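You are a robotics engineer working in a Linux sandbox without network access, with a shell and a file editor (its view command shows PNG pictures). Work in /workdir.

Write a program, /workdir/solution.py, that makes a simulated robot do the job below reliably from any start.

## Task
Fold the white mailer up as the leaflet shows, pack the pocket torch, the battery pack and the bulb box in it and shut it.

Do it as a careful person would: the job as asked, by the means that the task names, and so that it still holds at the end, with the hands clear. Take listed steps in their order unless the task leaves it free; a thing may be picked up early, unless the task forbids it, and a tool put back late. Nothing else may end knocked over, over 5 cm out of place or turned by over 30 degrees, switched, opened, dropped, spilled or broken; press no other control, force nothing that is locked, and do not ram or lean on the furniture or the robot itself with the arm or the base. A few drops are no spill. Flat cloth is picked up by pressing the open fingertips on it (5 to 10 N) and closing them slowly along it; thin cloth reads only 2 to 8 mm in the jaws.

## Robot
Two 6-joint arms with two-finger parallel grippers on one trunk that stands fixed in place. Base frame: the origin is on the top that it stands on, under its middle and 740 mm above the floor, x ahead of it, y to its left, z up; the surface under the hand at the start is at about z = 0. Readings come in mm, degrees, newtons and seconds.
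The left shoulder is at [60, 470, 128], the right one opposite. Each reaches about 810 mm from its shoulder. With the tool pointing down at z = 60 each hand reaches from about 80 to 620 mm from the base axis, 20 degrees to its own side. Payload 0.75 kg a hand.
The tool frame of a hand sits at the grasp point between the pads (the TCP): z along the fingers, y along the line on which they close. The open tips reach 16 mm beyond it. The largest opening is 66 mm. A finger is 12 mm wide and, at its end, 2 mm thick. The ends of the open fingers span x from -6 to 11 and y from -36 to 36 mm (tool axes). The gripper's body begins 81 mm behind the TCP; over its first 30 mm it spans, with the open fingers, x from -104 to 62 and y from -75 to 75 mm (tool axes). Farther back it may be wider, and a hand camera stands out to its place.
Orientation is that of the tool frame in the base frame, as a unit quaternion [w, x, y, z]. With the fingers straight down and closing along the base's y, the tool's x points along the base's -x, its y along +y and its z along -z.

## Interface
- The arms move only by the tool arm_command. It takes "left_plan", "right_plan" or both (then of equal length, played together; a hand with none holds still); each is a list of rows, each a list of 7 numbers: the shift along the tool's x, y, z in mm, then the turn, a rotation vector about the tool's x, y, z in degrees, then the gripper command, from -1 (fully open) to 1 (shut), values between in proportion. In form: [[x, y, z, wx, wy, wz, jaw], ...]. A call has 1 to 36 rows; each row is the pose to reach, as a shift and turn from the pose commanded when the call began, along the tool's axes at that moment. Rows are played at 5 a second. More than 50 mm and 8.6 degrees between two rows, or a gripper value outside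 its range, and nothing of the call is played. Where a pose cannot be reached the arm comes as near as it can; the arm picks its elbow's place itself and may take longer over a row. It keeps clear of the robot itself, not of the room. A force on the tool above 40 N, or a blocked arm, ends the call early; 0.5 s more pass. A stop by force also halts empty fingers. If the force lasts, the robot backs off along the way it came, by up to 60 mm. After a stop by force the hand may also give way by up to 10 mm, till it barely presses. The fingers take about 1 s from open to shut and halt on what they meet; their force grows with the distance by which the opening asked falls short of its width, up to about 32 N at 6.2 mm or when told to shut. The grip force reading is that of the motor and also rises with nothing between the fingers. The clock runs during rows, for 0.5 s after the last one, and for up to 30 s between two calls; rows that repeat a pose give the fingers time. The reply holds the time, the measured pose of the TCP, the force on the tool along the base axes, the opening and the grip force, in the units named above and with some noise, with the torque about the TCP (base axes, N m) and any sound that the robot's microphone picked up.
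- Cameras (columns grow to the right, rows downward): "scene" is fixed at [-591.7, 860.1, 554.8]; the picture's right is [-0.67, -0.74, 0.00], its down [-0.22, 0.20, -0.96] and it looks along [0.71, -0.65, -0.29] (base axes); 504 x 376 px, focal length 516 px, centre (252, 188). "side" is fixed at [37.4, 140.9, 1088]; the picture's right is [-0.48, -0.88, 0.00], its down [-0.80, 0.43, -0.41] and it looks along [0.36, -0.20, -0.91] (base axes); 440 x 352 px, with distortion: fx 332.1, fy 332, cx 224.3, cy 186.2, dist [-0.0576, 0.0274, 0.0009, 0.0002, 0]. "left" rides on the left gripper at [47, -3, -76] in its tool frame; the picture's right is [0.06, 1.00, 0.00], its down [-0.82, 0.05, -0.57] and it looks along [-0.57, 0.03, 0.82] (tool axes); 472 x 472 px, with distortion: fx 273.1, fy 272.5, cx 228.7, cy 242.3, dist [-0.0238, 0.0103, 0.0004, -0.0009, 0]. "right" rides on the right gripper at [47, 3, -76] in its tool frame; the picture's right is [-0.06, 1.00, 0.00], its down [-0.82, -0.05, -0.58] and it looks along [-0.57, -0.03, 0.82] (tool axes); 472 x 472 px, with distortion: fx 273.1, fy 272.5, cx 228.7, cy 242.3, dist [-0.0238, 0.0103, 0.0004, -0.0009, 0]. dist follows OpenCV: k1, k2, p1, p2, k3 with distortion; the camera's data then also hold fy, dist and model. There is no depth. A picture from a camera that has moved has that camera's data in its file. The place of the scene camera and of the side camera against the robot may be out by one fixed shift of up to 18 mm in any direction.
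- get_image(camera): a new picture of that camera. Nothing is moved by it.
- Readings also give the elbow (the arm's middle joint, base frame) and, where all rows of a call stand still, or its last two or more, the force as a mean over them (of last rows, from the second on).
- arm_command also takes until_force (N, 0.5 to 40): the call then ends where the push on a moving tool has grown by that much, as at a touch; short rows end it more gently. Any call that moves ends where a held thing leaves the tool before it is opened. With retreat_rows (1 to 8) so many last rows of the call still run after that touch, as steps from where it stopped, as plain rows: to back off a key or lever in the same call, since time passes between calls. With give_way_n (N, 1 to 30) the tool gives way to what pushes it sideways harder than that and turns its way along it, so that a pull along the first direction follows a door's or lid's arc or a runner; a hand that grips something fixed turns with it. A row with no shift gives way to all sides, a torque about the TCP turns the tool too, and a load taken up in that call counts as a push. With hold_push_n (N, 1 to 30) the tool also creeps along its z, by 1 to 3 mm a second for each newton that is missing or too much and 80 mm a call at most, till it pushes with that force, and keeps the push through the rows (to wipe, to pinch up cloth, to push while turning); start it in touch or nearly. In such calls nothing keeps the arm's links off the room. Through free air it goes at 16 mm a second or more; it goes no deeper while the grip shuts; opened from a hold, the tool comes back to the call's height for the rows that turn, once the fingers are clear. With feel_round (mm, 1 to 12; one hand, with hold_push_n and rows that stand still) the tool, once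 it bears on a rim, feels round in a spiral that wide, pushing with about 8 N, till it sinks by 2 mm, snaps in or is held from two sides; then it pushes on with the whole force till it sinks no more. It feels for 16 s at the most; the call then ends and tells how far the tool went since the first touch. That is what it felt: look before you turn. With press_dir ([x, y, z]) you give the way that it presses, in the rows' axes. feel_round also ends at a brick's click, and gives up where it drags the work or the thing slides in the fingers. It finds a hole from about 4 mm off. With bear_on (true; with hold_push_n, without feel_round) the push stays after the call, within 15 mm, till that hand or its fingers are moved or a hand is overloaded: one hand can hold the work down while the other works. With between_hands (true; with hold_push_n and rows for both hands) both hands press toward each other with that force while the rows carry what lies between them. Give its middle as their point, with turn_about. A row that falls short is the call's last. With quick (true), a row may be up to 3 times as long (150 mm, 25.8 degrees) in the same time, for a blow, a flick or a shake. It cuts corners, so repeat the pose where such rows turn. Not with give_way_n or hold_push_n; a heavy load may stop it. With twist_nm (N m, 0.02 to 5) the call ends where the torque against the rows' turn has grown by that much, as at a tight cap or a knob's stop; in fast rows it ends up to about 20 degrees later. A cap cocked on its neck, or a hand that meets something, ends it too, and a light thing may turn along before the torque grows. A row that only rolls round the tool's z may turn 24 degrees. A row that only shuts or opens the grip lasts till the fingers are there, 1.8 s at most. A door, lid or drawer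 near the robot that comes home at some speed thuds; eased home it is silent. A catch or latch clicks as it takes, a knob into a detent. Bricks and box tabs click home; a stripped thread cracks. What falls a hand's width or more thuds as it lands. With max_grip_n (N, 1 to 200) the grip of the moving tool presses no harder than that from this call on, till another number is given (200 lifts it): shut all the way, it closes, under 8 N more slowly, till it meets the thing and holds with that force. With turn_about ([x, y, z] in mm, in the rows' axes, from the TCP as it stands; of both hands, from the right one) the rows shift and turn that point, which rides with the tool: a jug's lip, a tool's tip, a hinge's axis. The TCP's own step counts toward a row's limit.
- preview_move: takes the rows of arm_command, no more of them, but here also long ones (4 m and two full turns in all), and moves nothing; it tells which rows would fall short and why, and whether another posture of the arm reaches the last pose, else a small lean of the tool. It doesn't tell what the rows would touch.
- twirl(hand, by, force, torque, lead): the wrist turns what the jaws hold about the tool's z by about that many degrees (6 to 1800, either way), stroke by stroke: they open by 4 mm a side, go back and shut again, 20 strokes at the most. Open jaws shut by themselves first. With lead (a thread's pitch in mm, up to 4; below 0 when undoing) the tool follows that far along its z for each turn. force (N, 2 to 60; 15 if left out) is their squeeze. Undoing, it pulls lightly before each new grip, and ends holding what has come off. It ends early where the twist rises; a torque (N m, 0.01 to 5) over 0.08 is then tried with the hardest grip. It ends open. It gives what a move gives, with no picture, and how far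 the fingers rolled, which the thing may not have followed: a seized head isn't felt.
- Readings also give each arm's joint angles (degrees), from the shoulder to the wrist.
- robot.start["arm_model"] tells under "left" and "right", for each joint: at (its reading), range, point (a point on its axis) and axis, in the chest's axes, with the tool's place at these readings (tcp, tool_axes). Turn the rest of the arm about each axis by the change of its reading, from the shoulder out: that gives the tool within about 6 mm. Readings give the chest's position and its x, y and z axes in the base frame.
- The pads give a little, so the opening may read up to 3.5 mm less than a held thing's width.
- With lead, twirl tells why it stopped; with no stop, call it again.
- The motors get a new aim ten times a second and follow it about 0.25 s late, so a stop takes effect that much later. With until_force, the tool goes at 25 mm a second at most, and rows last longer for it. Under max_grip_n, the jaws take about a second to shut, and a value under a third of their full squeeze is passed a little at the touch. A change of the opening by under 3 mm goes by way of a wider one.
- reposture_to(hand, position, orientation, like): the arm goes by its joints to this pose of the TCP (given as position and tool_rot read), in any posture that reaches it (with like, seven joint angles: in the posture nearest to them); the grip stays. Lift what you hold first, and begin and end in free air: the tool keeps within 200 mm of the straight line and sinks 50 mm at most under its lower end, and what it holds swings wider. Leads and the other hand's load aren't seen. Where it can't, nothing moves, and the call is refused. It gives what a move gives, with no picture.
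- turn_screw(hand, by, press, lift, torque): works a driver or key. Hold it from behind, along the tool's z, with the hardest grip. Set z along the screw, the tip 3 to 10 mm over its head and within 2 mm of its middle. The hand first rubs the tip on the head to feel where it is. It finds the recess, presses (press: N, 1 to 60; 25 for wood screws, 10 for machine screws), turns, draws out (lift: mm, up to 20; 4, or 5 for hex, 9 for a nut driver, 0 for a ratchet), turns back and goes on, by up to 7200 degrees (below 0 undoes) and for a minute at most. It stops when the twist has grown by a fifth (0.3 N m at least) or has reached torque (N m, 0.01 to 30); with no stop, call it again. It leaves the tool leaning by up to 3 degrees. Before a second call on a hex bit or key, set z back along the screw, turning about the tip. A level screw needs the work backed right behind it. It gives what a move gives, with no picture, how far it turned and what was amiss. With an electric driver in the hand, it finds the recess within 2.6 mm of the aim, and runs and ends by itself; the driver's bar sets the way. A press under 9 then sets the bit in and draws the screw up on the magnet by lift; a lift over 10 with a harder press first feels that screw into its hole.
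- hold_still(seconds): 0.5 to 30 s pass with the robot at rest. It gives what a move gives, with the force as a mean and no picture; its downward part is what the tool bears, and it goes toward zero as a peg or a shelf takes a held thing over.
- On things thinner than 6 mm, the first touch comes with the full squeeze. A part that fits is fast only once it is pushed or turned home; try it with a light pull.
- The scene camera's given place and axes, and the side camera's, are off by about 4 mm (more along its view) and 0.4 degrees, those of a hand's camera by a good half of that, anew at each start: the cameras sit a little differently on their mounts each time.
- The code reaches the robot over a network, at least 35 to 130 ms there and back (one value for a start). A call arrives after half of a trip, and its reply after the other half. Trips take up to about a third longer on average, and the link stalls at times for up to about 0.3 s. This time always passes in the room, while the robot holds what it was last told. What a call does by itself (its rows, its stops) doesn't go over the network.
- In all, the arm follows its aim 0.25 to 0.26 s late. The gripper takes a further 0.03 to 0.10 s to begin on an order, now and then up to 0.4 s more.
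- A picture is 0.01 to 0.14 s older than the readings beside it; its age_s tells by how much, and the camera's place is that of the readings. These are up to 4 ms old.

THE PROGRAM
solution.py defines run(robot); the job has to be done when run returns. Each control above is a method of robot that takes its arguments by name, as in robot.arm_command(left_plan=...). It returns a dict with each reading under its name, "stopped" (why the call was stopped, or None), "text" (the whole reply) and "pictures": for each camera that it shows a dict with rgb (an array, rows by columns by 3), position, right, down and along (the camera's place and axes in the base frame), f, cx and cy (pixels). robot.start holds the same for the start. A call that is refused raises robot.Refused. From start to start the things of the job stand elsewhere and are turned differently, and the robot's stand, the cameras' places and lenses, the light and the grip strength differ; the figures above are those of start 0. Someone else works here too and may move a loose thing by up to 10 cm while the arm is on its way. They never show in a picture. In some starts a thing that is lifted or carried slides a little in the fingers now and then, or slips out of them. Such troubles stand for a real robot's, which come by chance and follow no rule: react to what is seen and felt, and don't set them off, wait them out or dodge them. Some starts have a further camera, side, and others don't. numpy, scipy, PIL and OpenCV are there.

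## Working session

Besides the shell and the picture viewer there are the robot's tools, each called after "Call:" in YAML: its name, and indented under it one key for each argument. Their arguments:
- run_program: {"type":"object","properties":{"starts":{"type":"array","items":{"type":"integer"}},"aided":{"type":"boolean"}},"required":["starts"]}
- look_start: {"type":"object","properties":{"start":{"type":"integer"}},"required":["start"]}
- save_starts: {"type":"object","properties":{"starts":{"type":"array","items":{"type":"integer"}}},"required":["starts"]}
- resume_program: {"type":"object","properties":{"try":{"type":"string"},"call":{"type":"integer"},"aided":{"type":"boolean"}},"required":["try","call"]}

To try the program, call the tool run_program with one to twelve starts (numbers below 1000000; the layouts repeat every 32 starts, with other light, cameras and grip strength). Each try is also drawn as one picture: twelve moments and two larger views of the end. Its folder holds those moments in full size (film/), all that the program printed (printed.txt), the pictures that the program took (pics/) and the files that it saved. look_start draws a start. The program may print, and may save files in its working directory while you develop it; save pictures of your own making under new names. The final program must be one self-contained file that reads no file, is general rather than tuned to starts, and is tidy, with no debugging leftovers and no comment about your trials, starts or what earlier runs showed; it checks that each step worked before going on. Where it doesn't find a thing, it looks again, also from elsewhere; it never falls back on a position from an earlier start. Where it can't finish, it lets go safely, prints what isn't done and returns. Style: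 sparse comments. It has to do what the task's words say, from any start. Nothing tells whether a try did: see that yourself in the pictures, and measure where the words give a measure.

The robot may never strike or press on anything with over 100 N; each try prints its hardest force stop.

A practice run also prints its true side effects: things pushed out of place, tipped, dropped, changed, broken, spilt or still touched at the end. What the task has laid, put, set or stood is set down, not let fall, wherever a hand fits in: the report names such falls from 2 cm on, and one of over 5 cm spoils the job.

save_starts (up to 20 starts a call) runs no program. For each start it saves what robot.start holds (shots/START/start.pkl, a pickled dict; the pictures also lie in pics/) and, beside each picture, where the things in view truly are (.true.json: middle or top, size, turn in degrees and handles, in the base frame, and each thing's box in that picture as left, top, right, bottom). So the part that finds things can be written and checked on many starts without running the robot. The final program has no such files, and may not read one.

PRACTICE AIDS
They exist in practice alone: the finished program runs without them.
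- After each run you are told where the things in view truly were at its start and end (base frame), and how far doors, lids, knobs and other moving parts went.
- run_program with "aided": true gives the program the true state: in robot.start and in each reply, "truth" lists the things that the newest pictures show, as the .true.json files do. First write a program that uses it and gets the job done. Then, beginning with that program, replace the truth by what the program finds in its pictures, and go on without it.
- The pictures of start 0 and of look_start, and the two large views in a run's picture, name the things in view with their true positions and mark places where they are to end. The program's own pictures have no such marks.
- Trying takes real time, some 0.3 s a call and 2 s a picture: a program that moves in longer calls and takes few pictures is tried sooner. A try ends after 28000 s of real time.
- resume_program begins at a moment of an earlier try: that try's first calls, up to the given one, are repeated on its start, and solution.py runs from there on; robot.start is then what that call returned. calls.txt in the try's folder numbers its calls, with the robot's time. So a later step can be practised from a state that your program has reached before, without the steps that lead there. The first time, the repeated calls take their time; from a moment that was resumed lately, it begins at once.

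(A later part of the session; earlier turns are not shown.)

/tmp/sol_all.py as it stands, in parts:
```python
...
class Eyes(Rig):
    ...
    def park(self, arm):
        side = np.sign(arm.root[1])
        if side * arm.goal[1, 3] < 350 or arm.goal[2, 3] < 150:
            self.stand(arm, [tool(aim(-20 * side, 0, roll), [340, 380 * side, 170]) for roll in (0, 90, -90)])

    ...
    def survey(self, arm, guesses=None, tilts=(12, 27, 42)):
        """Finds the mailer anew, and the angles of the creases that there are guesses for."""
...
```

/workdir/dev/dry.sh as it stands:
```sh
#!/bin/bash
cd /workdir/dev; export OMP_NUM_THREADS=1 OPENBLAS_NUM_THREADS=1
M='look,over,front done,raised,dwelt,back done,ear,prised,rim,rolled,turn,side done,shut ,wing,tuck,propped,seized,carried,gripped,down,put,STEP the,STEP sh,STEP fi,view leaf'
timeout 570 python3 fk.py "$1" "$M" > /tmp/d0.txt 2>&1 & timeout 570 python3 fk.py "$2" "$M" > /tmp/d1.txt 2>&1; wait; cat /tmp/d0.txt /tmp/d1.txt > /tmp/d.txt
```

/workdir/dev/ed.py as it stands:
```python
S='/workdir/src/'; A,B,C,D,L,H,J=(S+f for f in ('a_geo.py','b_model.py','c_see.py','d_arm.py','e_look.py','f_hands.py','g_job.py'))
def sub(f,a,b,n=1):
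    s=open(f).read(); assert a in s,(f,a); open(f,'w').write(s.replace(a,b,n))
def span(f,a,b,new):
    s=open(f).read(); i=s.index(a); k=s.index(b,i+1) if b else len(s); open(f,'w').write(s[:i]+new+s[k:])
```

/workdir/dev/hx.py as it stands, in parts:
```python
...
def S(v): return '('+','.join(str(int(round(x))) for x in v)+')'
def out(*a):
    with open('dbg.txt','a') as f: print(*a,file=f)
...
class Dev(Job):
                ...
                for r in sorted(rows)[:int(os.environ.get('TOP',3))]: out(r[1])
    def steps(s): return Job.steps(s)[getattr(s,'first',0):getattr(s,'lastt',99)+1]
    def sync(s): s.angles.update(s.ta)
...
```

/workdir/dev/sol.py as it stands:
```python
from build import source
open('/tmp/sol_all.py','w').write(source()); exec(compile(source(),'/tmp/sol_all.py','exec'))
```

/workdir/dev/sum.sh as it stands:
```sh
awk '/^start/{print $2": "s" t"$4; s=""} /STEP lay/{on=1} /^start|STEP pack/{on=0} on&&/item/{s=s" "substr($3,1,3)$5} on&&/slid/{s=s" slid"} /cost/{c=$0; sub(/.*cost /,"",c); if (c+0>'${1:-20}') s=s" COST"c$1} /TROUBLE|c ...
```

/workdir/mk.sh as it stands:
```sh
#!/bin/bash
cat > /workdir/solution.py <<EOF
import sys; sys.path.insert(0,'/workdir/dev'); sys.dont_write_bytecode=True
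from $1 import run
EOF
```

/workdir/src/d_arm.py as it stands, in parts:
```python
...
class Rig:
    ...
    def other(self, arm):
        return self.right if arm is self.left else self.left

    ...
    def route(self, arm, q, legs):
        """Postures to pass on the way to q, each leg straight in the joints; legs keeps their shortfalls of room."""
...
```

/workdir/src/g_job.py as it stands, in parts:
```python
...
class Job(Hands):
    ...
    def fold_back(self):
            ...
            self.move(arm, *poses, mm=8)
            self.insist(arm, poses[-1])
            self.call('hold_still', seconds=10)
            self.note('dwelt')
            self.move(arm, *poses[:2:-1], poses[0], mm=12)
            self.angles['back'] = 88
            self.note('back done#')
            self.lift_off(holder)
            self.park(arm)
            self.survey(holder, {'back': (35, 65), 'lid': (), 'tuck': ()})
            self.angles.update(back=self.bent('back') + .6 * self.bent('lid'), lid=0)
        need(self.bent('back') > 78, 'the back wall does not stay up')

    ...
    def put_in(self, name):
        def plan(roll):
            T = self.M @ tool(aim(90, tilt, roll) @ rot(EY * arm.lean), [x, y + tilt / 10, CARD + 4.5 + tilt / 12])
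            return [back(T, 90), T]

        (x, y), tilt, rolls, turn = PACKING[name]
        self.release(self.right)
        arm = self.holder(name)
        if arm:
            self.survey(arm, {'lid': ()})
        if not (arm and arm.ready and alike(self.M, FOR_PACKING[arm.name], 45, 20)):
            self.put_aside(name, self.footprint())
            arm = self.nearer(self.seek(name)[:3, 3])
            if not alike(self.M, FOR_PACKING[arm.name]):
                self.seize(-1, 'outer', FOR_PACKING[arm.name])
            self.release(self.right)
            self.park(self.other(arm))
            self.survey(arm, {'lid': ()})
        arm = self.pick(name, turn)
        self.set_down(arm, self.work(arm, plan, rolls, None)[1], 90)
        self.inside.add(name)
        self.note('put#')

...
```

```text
truly, at the start (base frame, mm): white mailer middle [230.0, -99.0, 2.0], turned -92.0 degrees; pocket torch middle [414.0, 149.0, 9.0], turned -25.0 degrees; white mailer inside top [234.0, -99.0, 3.0], turned -92.0 degrees; battery pack middle [416.0, -280.0, 8.0], turned 153.0 degrees; bulb box middle [313.0, -386.0, 8.0], turned 17.0 degrees; white mailer left back ear middle [317.0, 6.0, 2.0], turned to 0.0 degrees (shut 90.0, open 0.0); white mailer left outer wall middle [235.0, 21.0, 2.0], turned to -0.0 degrees (shut 90.0, open 0.0); white mailer left wall top middle [237.0, 56.0, 2.0], turned to 0.0 degrees (shut 90.0, open 0.0); white mailer back wall middle [314.0, -102.0, 2.0], turned to -0.0 degrees (shut 90.0, open 0.0); white mailer left inner wall middle [238.0, 90.0, 2.0], turned to 0.0 degrees (shut 90.0, open 0.0); white mailer left lid wing middle [401.0, -6.0, 2.0], turned to 0.0 degrees (shut 90.0, open 0.0); white mailer left front ear middle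 [152.0, 13.0, 2.0], turned to -0.0 degrees (shut 90.0, open 0.0); white mailer lid middle [396.0, -106.0, 2.0], turned to -0.0 degrees (shut 90.0, open 0.0); white mailer front wall middle [147.0, -95.0, 2.0], turned to 0.0 degrees (shut 90.0, open 0.0); white mailer right back ear middle [308.0, -210.0, 2.0], turned to 0.0 degrees (shut 90.0, open 0.0); white mailer tuck flap middle [475.0, -109.0, 2.0], turned to -0.0 degrees (shut 90.0, open 0.0)
truly, at the end (base frame, mm): white mailer middle [293.0, 47.0, 2.0], turned 88.0 degrees; pocket torch middle [269.0, 64.0, 12.0], turned -93.0 degrees; white mailer inside top [289.0, 48.0, 3.0], turned 88.0 degrees; battery pack middle [312.0, 72.0, 11.0], turned 83.0 degrees; bulb box middle [305.0, 8.0, 11.0], turned -3.0 degrees; lens disc middle [358.0, 435.0, 9.0], turned -90.0 degrees; reflector cup middle [278.0, 360.0, 12.0], turned -90.0 degrees; alloy thumb nut middle [433.0, 380.0, 9.0], turned 90.0 degrees; lens disc middle [358.0, 285.0, 9.0], turned -90.0 degrees; reflector cup middle [278.0, 285.0, 12.0], turned -90.0 degrees; driver block middle [453.0, 440.0, 13.0], turned -90.0 degrees; lamp module middle [208.0, 360.0, 8.0], turned -90.0 degrees; alloy thumb nut middle [483.0, 335.0, 9.0], turned 90.0 degrees; lamp module middle [208.0, 435.0, 8.0], turned -90.0 degrees; lamp module middle [208.0, 285.0, 8.0], turned -90.0 degrees; white mailer right wall top middle [297.0, 133.0, 65.0], turned to 80.5 degrees (shut 90.0, open 0.0)
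truly, parts that move: white mailer left back ear turns from 90 (shut) to 0 (open) degrees: 0 at the start, -18.3 to 149 on the way, 89.5 at the end; white mailer left outer wall turns from 90 (shut) to 0 (open) degrees: -0 at the start, -0.1 to 90.4 on the way, 89.6 at the end; white mailer left wall top turns from 90 (shut) to 0 (open) degrees: 0 at the start, -0.9 to 97.7 on the way, 81.4 at the end; white mailer back wall turns from 90 (shut) to 0 (open) degrees: -0 at the start, -0 to 144.4 on the way, 91.2 at the end; white mailer left inner wall turns from 90 (shut) to 0 (open) degrees: 0 at the start, 0 to 110.3 on the way, 97.9 at the end; white mailer left lid wing turns from 90 (shut) to 0 (open) degrees: 0 at the start, -0.9 to 163.4 on the way, 95.1 at the end; white mailer left front ear turns from 90 (shut) to 0 (open) degrees: -0 at the start, -32.5 to 156.6 on the way, 89.5 at the end; white mailer lid turns from 90 (shut) to 0 (open) degrees: -0 at the start, -9.6 to 91.4 on the way, 90.7 at the end
The mailer is folded, packed and shut.

start 433: the program ran to its end; ended at 1341 s after 769 calls; force stops 0; side effects: none; picture: runs/077_start433/film.png
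truly, at the start (base frame, mm): white mailer middle [227.0, -280.0, 2.0], turned 78.0 degrees; pocket torch middle [275.0, 24.0, 9.0], turned 68.0 degrees; white mailer inside top [223.0, -279.0, 3.0], turned 78.0 degrees; battery pack middle [374.0, -396.0, 8.0], turned -44.0 degrees; bulb box middle [372.0, -492.0, 8.0], turned 60.0 degrees; driver block middle [453.0, 390.0, 13.0], turned -90.0 degrees; lens disc middle [358.0, 385.0, 9.0], turned -90.0 degrees; alloy thumb nut middle [433.0, 330.0, 9.0], turned 90.0 degrees; reflector cup middle [278.0, 385.0, 12.0], turned -90.0 degrees; lens disc middle [358.0, 310.0, 9.0], turned -90.0 degrees; alloy thumb nut middle [483.0, 285.0, 9.0], turned 90.0 degrees; work light leaflet middle [647.0, 565.0, 133.0], turned -90.0 degrees; switch cap middle [438.0, 235.0, 8.0], turned -90.0 degrees; white mailer front wall middle [309.0, -297.0, 2.0], turned to 0.0 degrees (shut 90.0, open 0.0); white mailer left front ear middle [286.0, -403.0, 2.0], turned to -0.0 degrees (shut 90.0, open 0.0); reflector cup middle [278.0, 235.0, 12.0], turned -90.0 degrees
truly, at the end (base frame, mm): white mailer middle [320.0, 48.0, 2.0], turned 88.0 degrees; pocket torch middle [295.0, 58.0, 12.0], turned 88.0 degrees; white mailer inside top [316.0, 49.0, 3.0], turned 88.0 degrees; battery pack middle [338.0, 68.0, 11.0], turned -90.0 degrees; bulb box middle [332.0, 6.0, 11.0], turned -2.0 degrees; lens disc middle [358.0, 385.0, 9.0], turned -90.0 degrees; reflector cup middle [278.0, 385.0, 12.0], turned -90.0 degrees; driver block middle [453.0, 390.0, 13.0], turned -90.0 degrees; alloy thumb nut middle [433.0, 330.0, 9.0], turned 90.0 degrees; alloy thumb nut middle [483.0, 285.0, 9.0], turned 90.0 degrees; switch cap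 middle [438.0, 235.0, 8.0], turned -90.0 degrees; white mailer right wall top middle [322.0, 134.0, 65.0], turned to 80.4 degrees (shut 90.0, open 0.0); lamp module middle [208.0, 235.0, 8.0], turned -90.0 degrees; white mailer right outer wall middle [322.0, 137.0, 33.0], turned to 89.6 degrees (shut 90.0, open 0.0); white mailer right front ear middle [352.0, 133.0, 32.0], turned to 89.5 degrees (shut 90.0, open 0.0); mailer leaflet middle [588.0, -141.0, 133.0], turned -87.0 degrees
truly, parts that move: white mailer front wall turns from 90 (shut) to 0 (open) degrees: 0 at the start, 0 to 145.9 on the way, 89 at the end; white mailer left front ear turns from 90 (shut) to 0 (open) degrees: -0 at the start, -26.4 to 155.5 on the way, 89.5 at the end; white mailer left outer wall turns from 90 (shut) to 0 (open) degrees: -0 at the start, -0.6 to 90.4 on the way, 89.6 at the end; white mailer left wall top turns from 90 (shut) to 0 (open) degrees: 0 at the start, -0.4 to 94.5 on the way, 80.3 at the end; white mailer left back ear turns from 90 (shut) to 0 (open) degrees: 0 at the start, -18.6 to 147.6 on the way, 89.5 at the end; white mailer right back ear turns from 90 (shut) to 0 (open) degrees: 0 at the start, -18.6 to 143.4 on the way, 89.5 at the end; white mailer back wall turns from 90 (shut) to 0 (open) degrees: -0 at the start, -0.1 to 144.5 on the way, 91.2 at the end; white mailer right outer wall turns from 90 (shut) to 0 (open) degrees: -0 at the start, -0.1 to 90.4 on the way, 89.6 at the end
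At shutting: the lid does not stay shut
At shutting: the lid does not stay shut
At shutting: the lid does not stay shut
The mailer is folded, packed and shut.

start 434: the program ran to its end; ended at 1188 s after 669 calls; force stops 0; side effects: none; picture: runs/077_start434/film.png
truly, at the start (base frame, mm): white mailer middle [259.0, -73.0, 2.0], turned 106.0 degrees; pocket torch middle [386.0, 130.0, 9.0], turned -5.0 degrees; white mailer inside top [256.0, -74.0, 3.0], turned 106.0 degrees; battery pack middle [318.0, -478.0, 8.0], turned 93.0 degrees; bulb box middle [514.0, -350.0, 8.0], turned -102.0 degrees; white mailer right front ear middle [309.0, 53.0, 2.0], turned to -0.0 degrees (shut 90.0, open 0.0); white mailer front wall middle [340.0, -50.0, 2.0], turned to 0.0 degrees (shut 90.0, open 0.0); white mailer right outer wall middle [227.0, 42.0, 2.0], turned to -0.0 degrees (shut 90.0, open 0.0); white mailer right wall top middle [217.0, 76.0, 2.0], turned to 0.0 degrees (shut 90.0, open 0.0); white mailer right back ear middle [151.0, 8.0, 2.0], turned to 0.0 degrees (shut 90.0, open 0.0); white mailer back wall middle [178.0, -96.0, 2.0], turned to -0.0 degrees (shut 90.0, open 0.0); white mailer right inner wall middle [208.0, 109.0, 2.0], turned to 0.0 degrees (shut 90.0, open 0.0); white mailer left front ear middle [368.0, -155.0, 2.0], turned to -0.0 degrees (shut 90.0, open 0.0); white mailer left outer wall middle [292.0, -189.0, 2.0], turned to -0.0 degrees (shut 90.0, open 0.0); white mailer left back ear middle [209.0, -200.0, 2.0], turned to 0.0 degrees (shut 90.0, open 0.0); white mailer right lid wing middle [72.0, -22.0, 2.0], turned to 0.0 degrees (shut 90.0, open 0.0)
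truly, at the end (base frame, mm): white mailer middle [300.0, 49.0, 2.0], turned 92.0 degrees; pocket torch middle [269.0, 68.0, 12.0], turned -91.0 degrees; battery pack middle [312.0, 73.0, 11.0], turned 89.0 degrees; bulb box middle [308.0, 7.0, 11.0], turned 3.0 degrees; reflector cup middle [328.0, 360.0, 12.0], turned -90.0 degrees; reflector cup middle [328.0, 435.0, 12.0], turned -90.0 degrees; lens disc middle [408.0, 360.0, 9.0], turned -90.0 degrees; lens disc middle [408.0, 435.0, 9.0], turned -90.0 degrees; reflector cup middle [328.0, 285.0, 12.0], turned -90.0 degrees; lens disc middle [408.0, 285.0, 9.0], turned -90.0 degrees; lamp module middle [258.0, 285.0, 8.0], turned -90.0 degrees; alloy thumb nut middle [483.0, 380.0, 9.0], turned 90.0 degrees; driver block middle [503.0, 440.0, 13.0], turned -90.0 degrees; switch cap middle [488.0, 285.0, 8.0], turned -90.0 degrees; white mailer right wall top middle [297.0, 134.0, 65.0], turned to 80.4 degrees (shut 90.0, open 0.0); alloy thumb nut middle [533.0, 335.0, 9.0], turned 90.0 degrees
truly, parts that move: white mailer right front ear turns from 90 (shut) to 0 (open) degrees: -0 at the start, -32.6 to 149.1 on the way, 89.5 at the end; white mailer front wall turns from 90 (shut) to 0 (open) degrees: 0 at the start, 0 to 148.1 on the way, 89.1 at the end; white mailer right outer wall turns from 90 (shut) to 0 (open) degrees: -0 at the start, -0.1 to 90.4 on the way, 89.6 at the end; white mailer right wall top turns from 90 (shut) to 0 (open) degrees: 0 at the start, -0.7 to 97.5 on the way, 80.4 at the end; white mailer right back ear turns from 90 (shut) to 0 (open) degrees: 0 at the start, -20.3 to 142.7 on the way, 89.5 at the end; white mailer back wall turns from 90 (shut) to 0 (open) degrees: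 -0 at the start, -0 to 145.1 on the way, 91.2 at the end; white mailer right inner wall turns from 90 (shut) to 0 (open) degrees: 0 at the start, 0 to 100.5 on the way, 98.9 at the end; white mailer left front ear turns from 90 (shut) to 0 (open) degrees: -0 at the start, -32.6 to 156.9 on the way, 89.5 at the end
The mailer is folded, packed and shut.

start 435: the program ran to its end; ended at 1128 s after 661 calls; force stops 0; side effects: none; picture: runs/077_start435/film.png
truly, at the start (base frame, mm): white mailer middle [317.0, -174.0, 2.0], turned 53.0 degrees; pocket torch middle [292.0, 118.0, 9.0], turned -129.0 degrees; white mailer inside top [314.0, -172.0, 3.0], turned 53.0 degrees; battery pack middle [372.0, -498.0, 8.0], turned 64.0 degrees; bulb box middle [299.0, -435.0, 8.0], turned -43.0 degrees; lens disc middle [408.0, 435.0, 9.0], turned -90.0 degrees; reflector cup middle [328.0, 435.0, 12.0], turned -90.0 degrees; driver block middle [503.0, 440.0, 13.0], turned -90.0 degrees; lens disc middle [408.0, 360.0, 9.0], turned -90.0 degrees; alloy thumb nut middle [483.0, 380.0, 9.0], turned 90.0 degrees; reflector cup middle [328.0, 360.0, 12.0], turned -90.0 degrees; lamp module middle [258.0, 435.0, 8.0], turned -90.0 degrees; lamp module middle [258.0, 360.0, 8.0], turned -90.0 degrees; white mailer left front ear middle [318.0, -310.0, 2.0], turned to -0.0 degrees (shut 90.0, open 0.0); lens disc middle [408.0, 285.0, 9.0], turned -90.0 degrees; alloy thumb nut middle [533.0, 335.0, 9.0], turned 90.0 degrees
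truly, at the end (base frame, mm): white mailer middle [309.0, 51.0, 2.0], turned 88.0 degrees; pocket torch middle [282.0, 66.0, 12.0], turned -93.0 degrees; white mailer inside top [305.0, 51.0, 3.0], turned 88.0 degrees; battery pack middle [329.0, 76.0, 11.0], turned 85.0 degrees; bulb box middle [322.0, 10.0, 11.0], turned -2.0 degrees; reflector cup middle [328.0, 360.0, 12.0], turned -90.0 degrees; reflector cup middle [328.0, 435.0, 12.0], turned -90.0 degrees; lens disc middle [408.0, 360.0, 9.0], turned -90.0 degrees; lens disc middle [408.0, 435.0, 9.0], turned -90.0 degrees; lamp module middle [258.0, 360.0, 8.0], turned -90.0 degrees; reflector cup middle [328.0, 285.0, 12.0], turned -90.0 degrees; lamp module middle [258.0, 435.0, 8.0], turned -90.0 degrees; lens disc middle [408.0, 285.0, 9.0], turned -90.0 degrees; lamp module middle [258.0, 285.0, 8.0], turned -90.0 degrees; alloy thumb nut middle [483.0, 380.0, 9.0], turned 90.0 degrees; driver block middle [503.0, 440.0, 13.0], turned -90.0 degrees
truly, parts that move: white mailer left front ear turns from 90 (shut) to 0 (open) degrees: -0 at the start, -39.8 to 155.2 on the way, 89.5 at the end; white mailer back wall turns from 90 (shut) to 0 (open) degrees: -0 at the start, -0 to 144.6 on the way, 91.2 at the end; white mailer left back ear turns from 90 (shut) to 0 (open) degrees: 0 at the start, -18.9 to 152.9 on the way, 89.5 at the end; white mailer lid turns from 90 (shut) to 0 (open) degrees: -0 at the start, -7.5 to 91.4 on the way, 91.4 at the end; white mailer left lid wing turns from 90 (shut) to 0 (open) degrees: 0 at the start, -2.5 to 165.6 on the way, 97.1 at the end; white mailer left outer wall turns from 90 (shut) to 0 (open) degrees: -0 at the start, -0.1 to 90.4 on the way, 89.6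 at the end; white mailer right back ear turns from 90 (shut) to 0 (open) degrees: 0 at the start, -18.9 to 145.4 on the way, 89.5 at the end; white mailer left wall top turns from 90 (shut) to 0 (open) degrees: 0 at the start, -0.5 to 98.4 on the way, 82.3 at the end
The mailer is folded, packed and shut.

start 436: the program ran to its end; ended at 1204 s after 730 calls; force stops 0; side effects: none; picture: runs/077_start436/film.png
truly, at the start (base frame, mm): white mailer middle [243.0, -184.0, 2.0], turned 176.0 degrees; pocket torch middle [257.0, 221.0, 9.0], turned -165.0 degrees; white mailer inside top [243.0, -188.0, 3.0], turned 176.0 degrees; battery pack middle [301.0, -515.0, 8.0], turned -118.0 degrees; bulb box middle [442.0, -452.0, 8.0], turned 88.0 degrees; driver block middle [453.0, 440.0, 13.0], turned -90.0 degrees; lens disc middle [358.0, 435.0, 9.0], turned -90.0 degrees; alloy thumb nut middle [433.0, 380.0, 9.0], turned 90.0 degrees; lens disc middle [358.0, 360.0, 9.0], turned -90.0 degrees; reflector cup middle [278.0, 435.0, 12.0], turned -90.0 degrees; white mailer left lid wing middle [330.0, -358.0, 2.0], turned to 0.0 degrees (shut 90.0, open 0.0); alloy thumb nut middle [483.0, 335.0, 9.0], turned 90.0 degrees; white mailer tuck flap middle [224.0, -429.0, 2.0], turned to -0.0 degrees (shut 90.0, open 0.0); reflector cup middle [278.0, 360.0, 12.0], turned -90.0 degrees; white mailer lid middle [231.0, -350.0, 2.0], turned to -0.0 degrees (shut 90.0, open 0.0); switch cap middle [438.0, 285.0, 8.0], turned -90.0 degrees
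truly, at the end (base frame, mm): white mailer middle [317.0, 42.0, 2.0], turned 87.0 degrees; pocket torch middle [290.0, 56.0, 12.0], turned -92.0 degrees; white mailer inside top [313.0, 42.0, 3.0], turned 87.0 degrees; battery pack middle [334.0, 65.0, 11.0], turned 84.0 degrees; bulb box middle [323.0, 2.0, 11.0], turned 177.0 degrees; lens disc middle [358.0, 360.0, 9.0], turned -90.0 degrees; lens disc middle [358.0, 435.0, 9.0], turned -90.0 degrees; reflector cup middle [278.0, 360.0, 12.0], turned -90.0 degrees; reflector cup middle [278.0, 435.0, 12.0], turned -90.0 degrees; alloy thumb nut middle [433.0, 380.0, 9.0], turned 90.0 degrees; lens disc middle [358.0, 285.0, 9.0], turned -90.0 degrees; reflector cup middle [278.0, 285.0, 12.0], turned -90.0 degrees; driver block middle [453.0, 440.0, 13.0], turned -90.0 degrees; switch cap middle [438.0, 285.0, 8.0], turned -90.0 degrees; lamp module middle [208.0, 360.0, 8.0], turned -90.0 degrees; alloy thumb nut middle [483.0, 335.0, 9.0], turned 90.0 degrees
truly, parts that move: white mailer left lid wing turns from 90 (shut) to 0 (open) degrees: 0 at the start, 0 to 165.9 on the way, 94.3 at the end; white mailer tuck flap turns from 90 (shut) to 0 (open) degrees: -0 at the start, -0 to 115.7 on the way, 88.2 at the end; white mailer lid turns from 90 (shut) to 0 (open) degrees: -0 at the start, -10.3 to 91.4 on the way, 91.4 at the end; white mailer back wall turns from 90 (shut) to 0 (open) degrees: -0 at the start, -0.1 to 144.2 on the way, 91.2 at the end; white mailer right back ear turns from 90 (shut) to 0 (open) degrees: 0 at the start, -17.8 to 146.4 on the way, 89.5 at the end; white mailer right lid wing turns from 90 (shut) to 0 (open) degrees: 0 at the start, 0 to 172 on the way, 97.2 at the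 end; white mailer right outer wall turns from 90 (shut) to 0 (open) degrees: -0 at the start, -0.1 to 90.4 on the way, 89.6 at the end; white mailer left back ear turns from 90 (shut) to 0 (open) degrees: 0 at the start, -17.8 to 153.4 on the way, 89.5 at the end
The mailer is folded, packed and shut.

start 437: the program ran to its end; ended at 911 s after 605 calls; force stops 0; side effects: none; picture: runs/077_start437/film.png
truly, at the start (base frame, mm): white mailer middle [176.0, -196.0, 2.0], turned -96.0 degrees; pocket torch middle [296.0, 142.0, 9.0], turned -131.0 degrees; white mailer inside top [180.0, -196.0, 3.0], turned -96.0 degrees; battery pack middle [424.0, -351.0, 8.0], turned 49.0 degrees; bulb box middle [308.0, -428.0, 8.0], turned -13.0 degrees; driver block middle [453.0, 440.0, 13.0], turned -90.0 degrees; lens disc middle [358.0, 435.0, 9.0], turned -90.0 degrees; alloy thumb nut middle [433.0, 380.0, 9.0], turned 90.0 degrees; lens disc middle [358.0, 360.0, 9.0], turned -90.0 degrees; reflector cup middle [278.0, 435.0, 12.0], turned -90.0 degrees; alloy thumb nut middle [483.0, 335.0, 9.0], turned 90.0 degrees; reflector cup middle [278.0, 360.0, 12.0], turned -90.0 degrees; white mailer right lid wing middle [331.0, -313.0, 2.0], turned to 0.0 degrees (shut 90.0, open 0.0); lens disc middle [358.0, 285.0, 9.0], turned -90.0 degrees; switch cap middle [438.0, 285.0, 8.0], turned -90.0 degrees; lamp module middle [208.0, 435.0, 8.0], turned -90.0 degrees
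truly, at the end (base frame, mm): white mailer middle [407.0, -115.0, 2.0], turned 68.0 degrees; pocket torch middle [435.0, 70.0, 9.0], turned 43.0 degrees; white mailer inside top [403.0, -114.0, 3.0], turned 68.0 degrees; battery pack middle [484.0, -393.0, 8.0], turned 11.0 degrees; bulb box middle [365.0, -467.0, 8.0], turned 1.0 degrees; lens disc middle [358.0, 360.0, 9.0], turned -90.0 degrees; lens disc middle [358.0, 435.0, 9.0], turned -90.0 degrees; reflector cup middle [278.0, 360.0, 12.0], turned -90.0 degrees; reflector cup middle [278.0, 435.0, 12.0], turned -90.0 degrees; alloy thumb nut middle [433.0, 380.0, 9.0], turned 90.0 degrees; lens disc middle [358.0, 285.0, 9.0], turned -90.0 degrees; reflector cup middle [278.0, 285.0, 12.0], turned -90.0 degrees; driver block middle [453.0, 440.0, 13.0], turned -90.0 degrees; lamp module middle [208.0, 360.0, 8.0], turned -90.0 degrees; lamp module middle [208.0, 435.0, 8.0], turned -90.0 degrees; switch cap middle [438.0, 285.0, 8.0], turned -90.0 degrees
truly, parts that move: white mailer right lid wing turns from 90 (shut) to 0 (open) degrees: 0 at the start, 0 to 1.3 on the way, 0.3 at the end; white mailer right back ear turns from 90 (shut) to 0 (open) degrees: 0 at the start, -16.4 to 144.5 on the way, 89.5 at the end; white mailer right outer wall turns from 90 (shut) to 0 (open) degrees: -0 at the start, -0.1 to 90.4 on the way, 89.6 at the end; white mailer back wall turns from 90 (shut) to 0 (open) degrees: -0 at the start, -0 to 143.6 on the way, 87.9 at the end; white mailer right wall top turns from 90 (shut) to 0 (open) degrees: 0 at the start, -0.5 to 93.7 on the way, 80.2 at the end; white mailer lid turns from 90 (shut) to 0 (open) degrees: -0 at the start, -0.3 to 10.3 on the way, -0.3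 at the end; white mailer left back ear turns from 90 (shut) to 0 (open) degrees: 0 at the start, -16.4 to 149 on the way, 89.4 at the end; white mailer front wall turns from 90 (shut) to 0 (open) degrees: 0 at the start, 0 to 145.2 on the way, 89.7 at the end
At packing: the mailer is not where it was
At packing: the mailer is not made out
At packing: the left hand finds no way
At packing: the left hand finds no way
At packing: the mailer is not where it was
Not done: packing, the left wing, the tuck flap, the right wing, the lid, shutting

start 438: the program ran to its end; ended at 1126 s after 666 calls; force stops 0; side effects: none; picture: runs/077_start438/film.png
truly, at the start (base frame, mm): white mailer middle [209.0, -131.0, 2.0], turned -94.0 degrees; pocket torch middle [409.0, 81.0, 9.0], turned 174.0 degrees; white mailer inside top [213.0, -131.0, 3.0], turned -94.0 degrees; battery pack middle [303.0, -429.0, 8.0], turned 161.0 degrees; bulb box middle [581.0, -428.0, 8.0], turned 178.0 degrees; white mailer left back ear middle [298.0, -29.0, 2.0], turned to 0.0 degrees (shut 90.0, open 0.0); white mailer left outer wall middle [217.0, -11.0, 2.0], turned to -0.0 degrees (shut 90.0, open 0.0); white mailer left wall top middle [219.0, 24.0, 2.0], turned to 0.0 degrees (shut 90.0, open 0.0); white mailer left inner wall middle [221.0, 58.0, 2.0], turned to 0.0 degrees (shut 90.0, open 0.0); white mailer left lid wing middle [381.0, -42.0, 2.0], turned to 0.0 degrees (shut 90.0, open 0.0); white mailer back wall middle [293.0, -137.0, 2.0], turned to -0.0 degrees (shut 90.0, open 0.0); white mailer left front ear middle [133.0, -18.0, 2.0], turned to -0.0 degrees (shut 90.0, open 0.0); white mailer lid middle [375.0, -142.0, 2.0], turned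 to -0.0 degrees (shut 90.0, open 0.0); white mailer front wall middle [125.0, -126.0, 2.0], turned to 0.0 degrees (shut 90.0, open 0.0); white mailer tuck flap middle [453.0, -147.0, 2.0], turned to -0.0 degrees (shut 90.0, open 0.0); white mailer right back ear middle [284.0, -244.0, 2.0], turned to 0.0 degrees (shut 90.0, open 0.0)
truly, at the end (base frame, mm): white mailer middle [281.0, 50.0, 2.0], turned 89.0 degrees; pocket torch middle [254.0, 67.0, 12.0], turned 88.0 degrees; white mailer inside top [277.0, 50.0, 3.0], turned 89.0 degrees; battery pack middle [302.0, 77.0, 11.0], turned 89.0 degrees; bulb box middle [295.0, 13.0, 11.0], turned 180.0 degrees; reflector cup middle [328.0, 360.0, 12.0], turned -90.0 degrees; reflector cup middle [328.0, 435.0, 12.0], turned -90.0 degrees; lens disc middle [408.0, 360.0, 9.0], turned -90.0 degrees; lens disc middle [408.0, 435.0, 9.0], turned -90.0 degrees; lamp module middle [258.0, 360.0, 8.0], turned -90.0 degrees; reflector cup middle [328.0, 285.0, 12.0], turned -90.0 degrees; lamp module middle [258.0, 435.0, 8.0], turned -90.0 degrees; lens disc middle [408.0, 285.0, 9.0], turned -90.0 degrees; alloy thumb nut middle [483.0, 380.0, 9.0], turned 90.0 degrees; driver block middle [503.0, 440.0, 13.0], turned -90.0 degrees; switch cap middle [488.0, 285.0, 8.0], turned -90.0 degrees
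truly, parts that move: white mailer left back ear turns from 90 (shut) to 0 (open) degrees: 0 at the start, -21.2 to 152.3 on the way, 89.5 at the end; white mailer left outer wall turns from 90 (shut) to 0 (open) degrees: -0 at the start, -0.1 to 90.4 on the way, 89.6 at the end; white mailer left wall top turns from 90 (shut) to 0 (open) degrees: 0 at the start, -0.6 to 97.7 on the way, 81.9 at the end; white mailer left inner wall turns from 90 (shut) to 0 (open) degrees: 0 at the start, 0 to 110.3 on the way, 97.3 at the end; white mailer left lid wing turns from 90 (shut) to 0 (open) degrees: 0 at the start, 0 to 164.1 on the way, 95.7 at the end; white mailer back wall turns from 90 (shut) to 0 (open) degrees: -0 at the start, -0.1 to 145.5 on the way, 91.2 at the end; white mailer left front ear turns from 90 (shut) to 0 (open) degrees: -0 at the start, -44 to 157.2 on the way, 89.4 at the end; white mailer lid turns from 90 (shut) to 0 (open) degrees: -0 at the start, -9.7 to 91.4 on the way, 91.4 at the end
At the right wing: the right hand cannot reach [ 228. -131.  172.]
The mailer is folded, packed and shut.

start 439: the program ran to its end; ended at 1136 s after 684 calls; force stops 0; side effects: none; picture: runs/077_start439/film.png
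truly, at the start (base frame, mm): white mailer middle [243.0, -166.0, 2.0], turned -101.0 degrees; pocket torch middle [459.0, 106.0, 9.0], turned 136.0 degrees; white mailer inside top [247.0, -167.0, 3.0], turned -101.0 degrees; battery pack middle [318.0, -502.0, 8.0], turned 118.0 degrees; bulb box middle [331.0, -397.0, 8.0], turned 11.0 degrees; white mailer left wall top middle [272.0, -14.0, 2.0], turned to 0.0 degrees (shut 90.0, open 0.0); white mailer left inner wall middle [279.0, 19.0, 2.0], turned to 0.0 degrees (shut 90.0, open 0.0); white mailer left outer wall middle [266.0, -49.0, 2.0], turned to -0.0 degrees (shut 90.0, open 0.0); white mailer left back ear middle [345.0, -76.0, 2.0], turned to 0.0 degrees (shut 90.0, open 0.0); white mailer left front ear middle [182.0, -45.0, 2.0], turned to -0.0 degrees (shut 90.0, open 0.0); white mailer left lid wing middle [425.0, -100.0, 2.0], turned to 0.0 degrees (shut 90.0, open 0.0); white mailer back wall middle [325.0, -183.0, 2.0], turned to -0.0 degrees (shut 90.0, open 0.0); white mailer front wall middle [161.0, -150.0, 2.0], turned to 0.0 degrees (shut 90.0, open 0.0); white mailer lid middle [406.0, -198.0, 2.0], turned to -0.0 degrees (shut 90.0, open 0.0); white mailer right back ear middle [303.0, -288.0, 2.0], turned to 0.0 degrees (shut 90.0, open 0.0); white mailer right outer wall middle [220.0, -284.0, 2.0], turned to -0.0 degrees (shut 90.0, open 0.0)
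truly, at the end (base frame, mm): white mailer middle [303.0, 55.0, 2.0], turned 93.0 degrees; pocket torch middle [278.0, 68.0, 12.0], turned 91.0 degrees; white mailer inside top [299.0, 55.0, 3.0], turned 93.0 degrees; battery pack middle [321.0, 80.0, 11.0], turned 90.0 degrees; bulb box middle [317.0, 18.0, 11.0], turned 2.0 degrees; lens disc middle [358.0, 360.0, 9.0], turned -90.0 degrees; lens disc middle [358.0, 435.0, 9.0], turned -90.0 degrees; reflector cup middle [278.0, 435.0, 12.0], turned -90.0 degrees; alloy thumb nut middle [433.0, 380.0, 9.0], turned 90.0 degrees; lens disc middle [358.0, 285.0, 9.0], turned -90.0 degrees; driver block middle [453.0, 440.0, 13.0], turned -90.0 degrees; switch cap middle [438.0, 285.0, 8.0], turned -90.0 degrees; alloy thumb nut middle [483.0, 335.0, 9.0], turned 90.0 degrees; white mailer right wall top middle [299.0, 140.0, 65.0], turned to 80.8 degrees (shut 90.0, open 0.0); white mailer right front ear middle [329.0, 142.0, 32.0], turned to 89.5 degrees (shut 90.0, open 0.0); white mailer right outer wall middle [299.0, 144.0, 33.0], turned to 89.6 degrees (shut 90.0, open 0.0)
truly, parts that move: white mailer left wall top turns from 90 (shut) to 0 (open) degrees: 0 at the start, -0.4 to 98 on the way, 81 at the end; white mailer left inner wall turns from 90 (shut) to 0 (open) degrees: 0 at the start, 0 to 111 on the way, 98.3 at the end; white mailer left outer wall turns from 90 (shut) to 0 (open) degrees: -0 at the start, -0.1 to 90.4 on the way, 89.6 at the end; white mailer left back ear turns from 90 (shut) to 0 (open) degrees: 0 at the start, -22.1 to 154 on the way, 89.5 at the end; white mailer left front ear turns from 90 (shut) to 0 (open) degrees: -0 at the start, -29.5 to 156.2 on the way, 89.5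 at the end; white mailer left lid wing turns from 90 (shut) to 0 (open) degrees: 0 at the start, -1 to 163.7 on the way, 95.8 at the end; white mailer back wall turns from 90 (shut) to 0 (open) degrees: -0 at the start, -0.1 to 145.8 on the way, 91.2 at the end; white mailer front wall turns from 90 (shut) to 0 (open) degrees: 0 at the start, 0 to 147.4 on the way, 89.1 at the end
At the tuck flap: the left hand cannot reach [373.  63. 104.]
The mailer is folded, packed and shut.

start 447: the program ran to its end; ended at 1112 s after 666 calls; force stops 0; side effects: none; picture: runs/077_start447/film.png
truly, at the start (base frame, mm): white mailer middle [238.0, -272.0, 2.0], turned 79.0 degrees; pocket torch middle [338.0, 85.0, 9.0], turned 165.0 degrees; white mailer inside top [235.0, -271.0, 3.0], turned 79.0 degrees; battery pack middle [474.0, -353.0, 8.0], turned 18.0 degrees; bulb box middle [319.0, -500.0, 8.0], turned 65.0 degrees; lens disc middle [408.0, 435.0, 9.0], turned -90.0 degrees; reflector cup middle [328.0, 435.0, 12.0], turned -90.0 degrees; white mailer left front ear middle [300.0, -393.0, 2.0], turned to -0.0 degrees (shut 90.0, open 0.0); driver block middle [503.0, 440.0, 13.0], turned -90.0 degrees; lens disc middle [408.0, 360.0, 9.0], turned -90.0 degrees; alloy thumb nut middle [483.0, 380.0, 9.0], turned 90.0 degrees; white mailer left outer wall middle [216.0, -390.0, 2.0], turned to -0.0 degrees (shut 90.0, open 0.0); reflector cup middle [328.0, 360.0, 12.0], turned -90.0 degrees; white mailer left wall top middle [210.0, -424.0, 2.0], turned to 0.0 degrees (shut 90.0, open 0.0); white mailer left inner wall middle [204.0, -458.0, 2.0], turned to 0.0 degrees (shut 90.0, open 0.0); lamp module middle [258.0, 435.0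, 8.0], turned -90.0 degrees
truly, at the end (base frame, mm): white mailer middle [314.0, 47.0, 2.0], turned 88.0 degrees; pocket torch middle [288.0, 65.0, 12.0], turned 88.0 degrees; white mailer inside top [310.0, 47.0, 3.0], turned 88.0 degrees; battery pack middle [336.0, 69.0, 11.0], turned 85.0 degrees; bulb box middle [323.0, 7.0, 11.0], turned -3.0 degrees; reflector cup middle [328.0, 360.0, 12.0], turned -90.0 degrees; reflector cup middle [328.0, 435.0, 12.0], turned -90.0 degrees; lens disc middle [408.0, 360.0, 9.0], turned -90.0 degrees; lens disc middle [408.0, 435.0, 9.0], turned -90.0 degrees; reflector cup middle [328.0, 285.0, 12.0], turned -90.0 degrees; lamp module middle [258.0, 360.0, 8.0], turned -90.0 degrees; lamp module middle [258.0, 435.0, 8.0], turned -90.0 degrees; lens disc middle [408.0, 285.0, 9.0], turned -90.0 degrees; alloy thumb nut middle [483.0, 380.0, 9.0], turned 90.0 degrees; lamp module middle [258.0, 285.0, 8.0], turned -90.0 degrees; driver block middle [503.0, 440.0, 13.0], turned -90.0 degrees
truly, parts that move: white mailer left front ear turns from 90 (shut) to 0 (open) degrees: -0 at the start, -28.3 to 153.1 on the way, 89.5 at the end; white mailer left outer wall turns from 90 (shut) to 0 (open) degrees: -0 at the start, -0.1 to 90.4 on the way, 89.6 at the end; white mailer left wall top turns from 90 (shut) to 0 (open) degrees: 0 at the start, -0.6 to 97.8 on the way, 81.3 at the end; white mailer left inner wall turns from 90 (shut) to 0 (open) degrees: 0 at the start, 0 to 110.5 on the way, 98 at the end; white mailer left back ear turns from 90 (shut) to 0 (open) degrees: 0 at the start, -20 to 151.5 on the way, 89.5 at the end; white mailer back wall turns from 90 (shut) to 0 (open) degrees: -0 at the start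, -0.1 to 145 on the way, 91.2 at the end; white mailer right back ear turns from 90 (shut) to 0 (open) degrees: 0 at the start, -20 to 142.9 on the way, 89.5 at the end; white mailer right outer wall turns from 90 (shut) to 0 (open) degrees: -0 at the start, -0.1 to 90.4 on the way, 89.6 at the end
The mailer is folded, packed and shut.
```

```bash
cd /workdir; cat > dev/ends.py <<'EOF'
import cv2,numpy as np,glob,sys
ims=[]
for r in sorted(glob.glob(f'/workdir/runs/{sys.argv[1]}_*')):
    f=sorted(glob.glob(r+'/pics/*_right.png'),key=lambda p:int(p.split('/')[-1].split('_')[0]))[-1]
    im=cv2.imread(f)[::-1,::-1][90:390,86:386].copy(); im=cv2.resize(im,(330,330),interpolation=cv2.INTER_CUBIC); cv2.putText(im,r.split('start')[-1],(5,20),0,.7,(0,0,255),2); ims.append(im)
while len(ims)%4: ims.append(ims[0]*0)
cv2.imwrite('/workdir/pics/a.png',np.vstack([np.hstack(ims[i:i+4]) for i in range(0,len(ims),4)]))
EOF
cat > dev/pp.py <<'EOF'
import cv2,numpy as np,glob,sys
run=glob.glob(f'/workdir/runs/{sys.argv[1]}*')[0]; w=int(sys.argv[3]); nc=int(sys.argv[4])
F=sorted(glob.glob(run+'/pics/*.png'),key=lambda p:int(p.split('/')[-1].split('_')[0])); ims=[]
for f in (eval('F'+sys.argv[2]) if sys.argv[2][0]=='[' else [f for f in F if f.split('/')[-1].split('_')[0] in sys.argv[2].split(',')]):
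    im=cv2.resize(cv2.imread(f)[::-1,::-1].copy(),(w,w),interpolation=cv2.INTER_AREA); cv2.putText(im,f.split('/')[-1][:-4],(5,16),0,.5,(0,0,255),2); ims.append(im)
while len(ims)%nc: ims.append(ims[0]*0)
cv2.imwrite('/workdir/pics/b.png',np.vstack([np.hstack(ims[i:i+nc]) for i in range(0,len(ims),nc)]))
EOF
python3 dev/ends.py 077; python3 dev/pp.py 077_start437 '[-20:]' 260 5
```

```text
(no output)
```

View /workdir/pics/a.png

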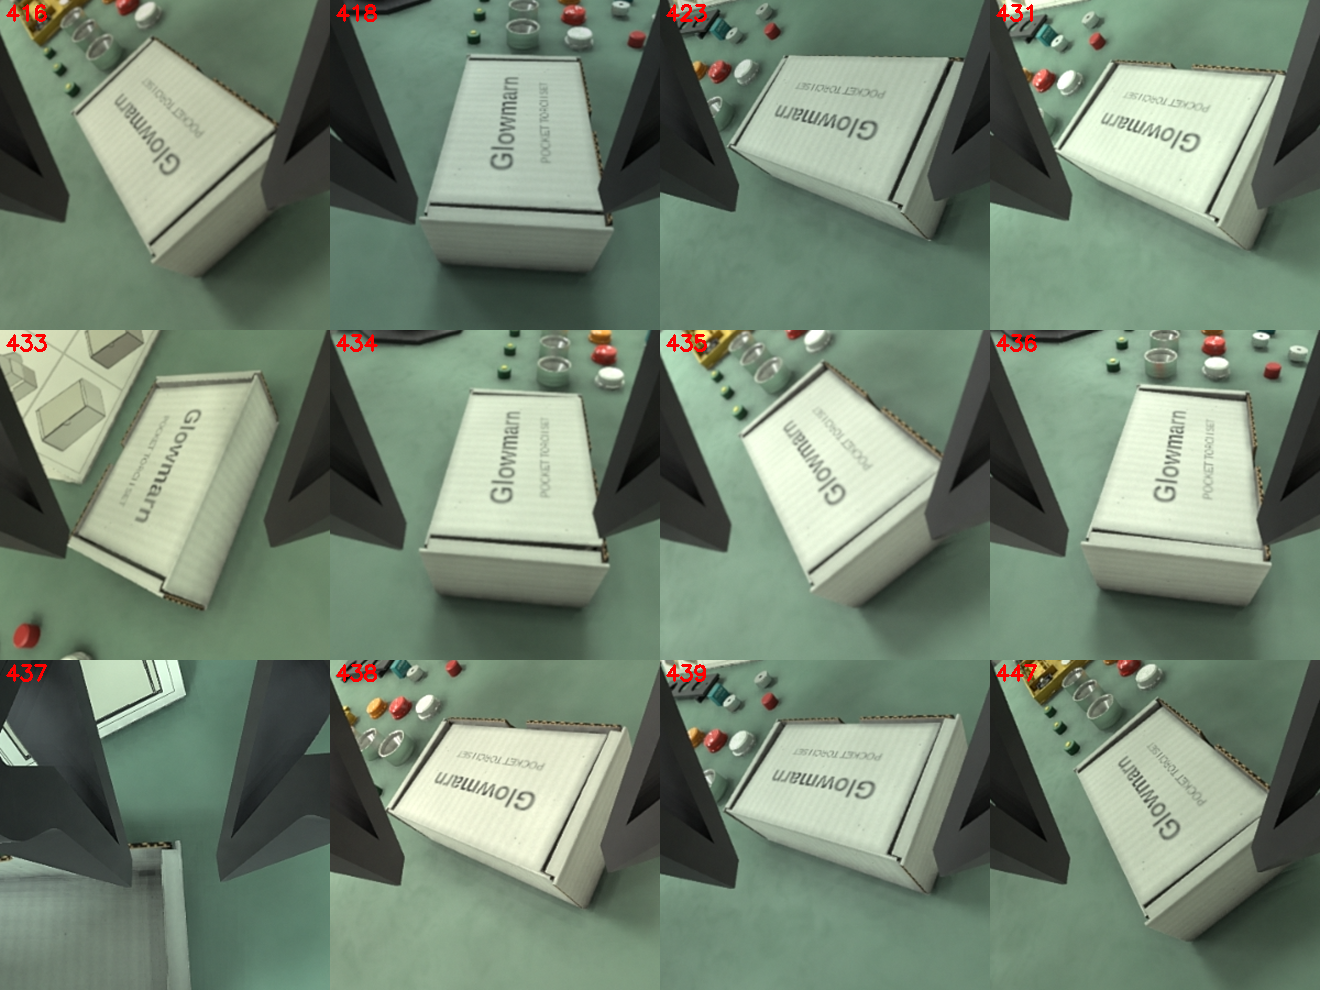

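View /workdir/pics/b.png

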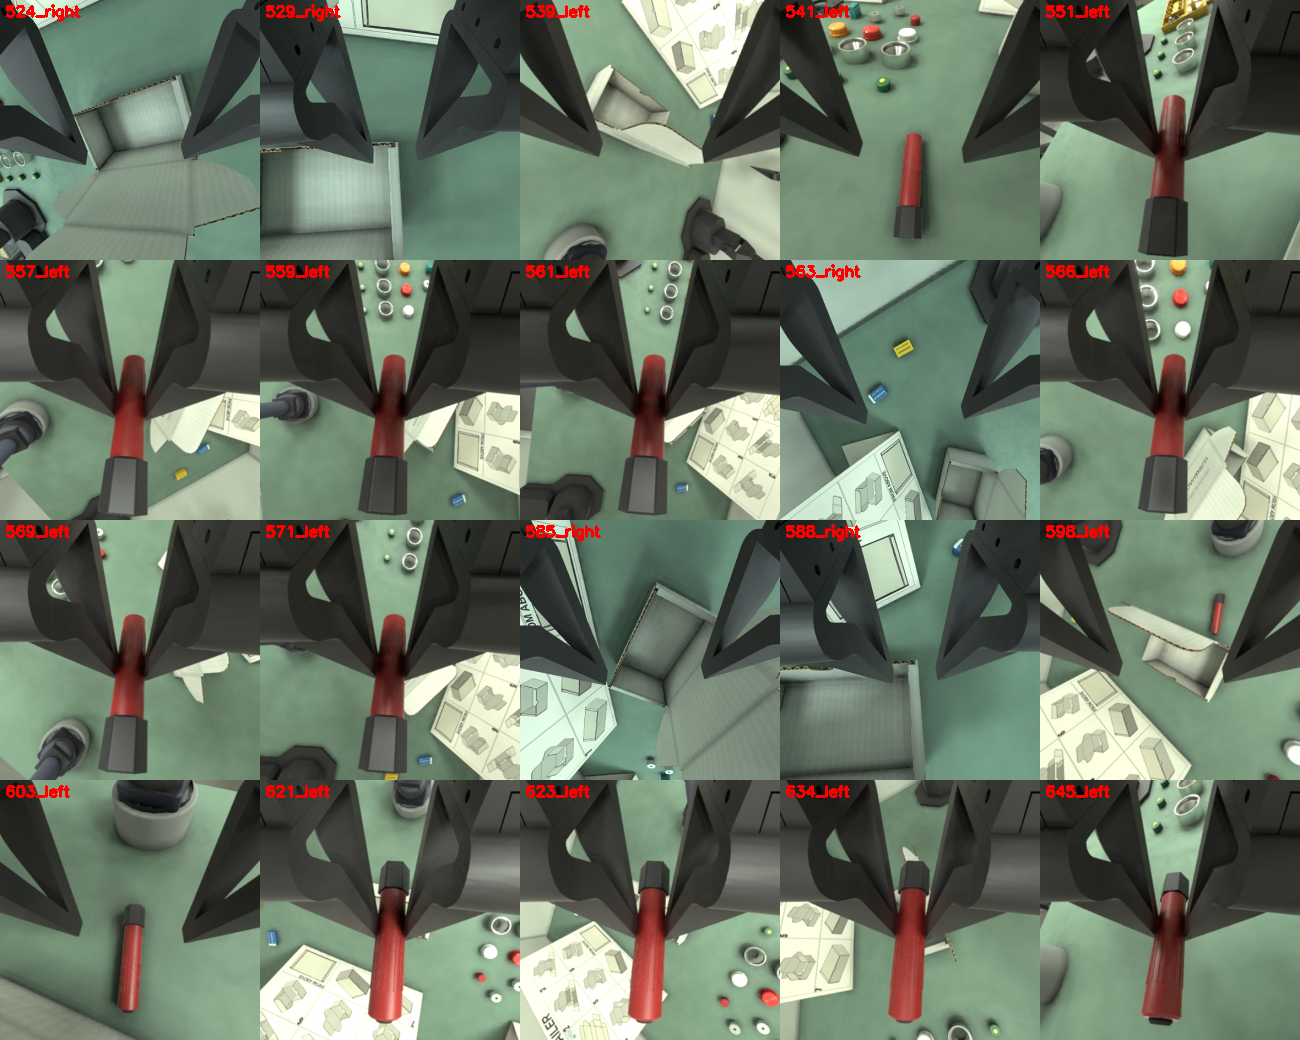

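```bash
cd /workdir/dev; python3 - <<'EOF'
from ed import *
sub(J,'''        if arm:
            self.survey(arm, {'lid': ()})
''','''        if arm:
            self.park(arm)
            self.survey(self.other(arm), {'lid': ()})
''')
sub('/workdir/dev/hx.py',"    def steps(s):","""    def route(s,arm,q,legs):
        way=super().route(arm,q,legs); w=[arm.want,*way]; short=[legs.get(a.tobytes()+b.tobytes(),0) for a,b in zip(w,w[1:])]
        if sum(short)>12: out(f'{s.n:3d} ROUTE {arm.name} short {S(short)}',*[S(x) for x in w])
        return way
    def steps(s):""")
EOF
./dry.sh '[5]' '[2]'; sh sum.sh | cut -c1-170; tail -2 /tmp/d0.txt; grep -h ROUTE /tmp/d.txt ../runs/07[3-6]*/dbg.txt | head; cd ..; ./mk.sh full
```

```text
5:  bul(198,-427) bul(270,-485) slid slid slid slid slid COST27:274 COST29:318 COST25:374 COST24:407 t969
2:  bat(231,-447) bat(270,-500) slid slid COST27:217 COST29:261 COST26:317 COST27:349 t895
The mailer is folded, packed and shut.
start 5 time 969 calls 608 cpu 19
307 ROUTE right short (13,0) (49,9,100,0,72,49) (18,-4,115,60,89,63) (25,12,105,63,81,61)
416 ROUTE right short (16,0,0) (59,35,61,3,86,58) (59,39,32,3,111,60) (55,24,38,32,118,75) (55,18,57,29,107,68)
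250 ROUTE right short (13,0) (49,9,100,0,72,49) (18,-5,116,60,89,63) (25,12,106,63,81,60)
358 ROUTE right short (16,0,0) (59,35,61,3,86,58) (59,39,32,3,111,60) (55,23,39,32,118,75) (55,18,58,29,107,67)
```

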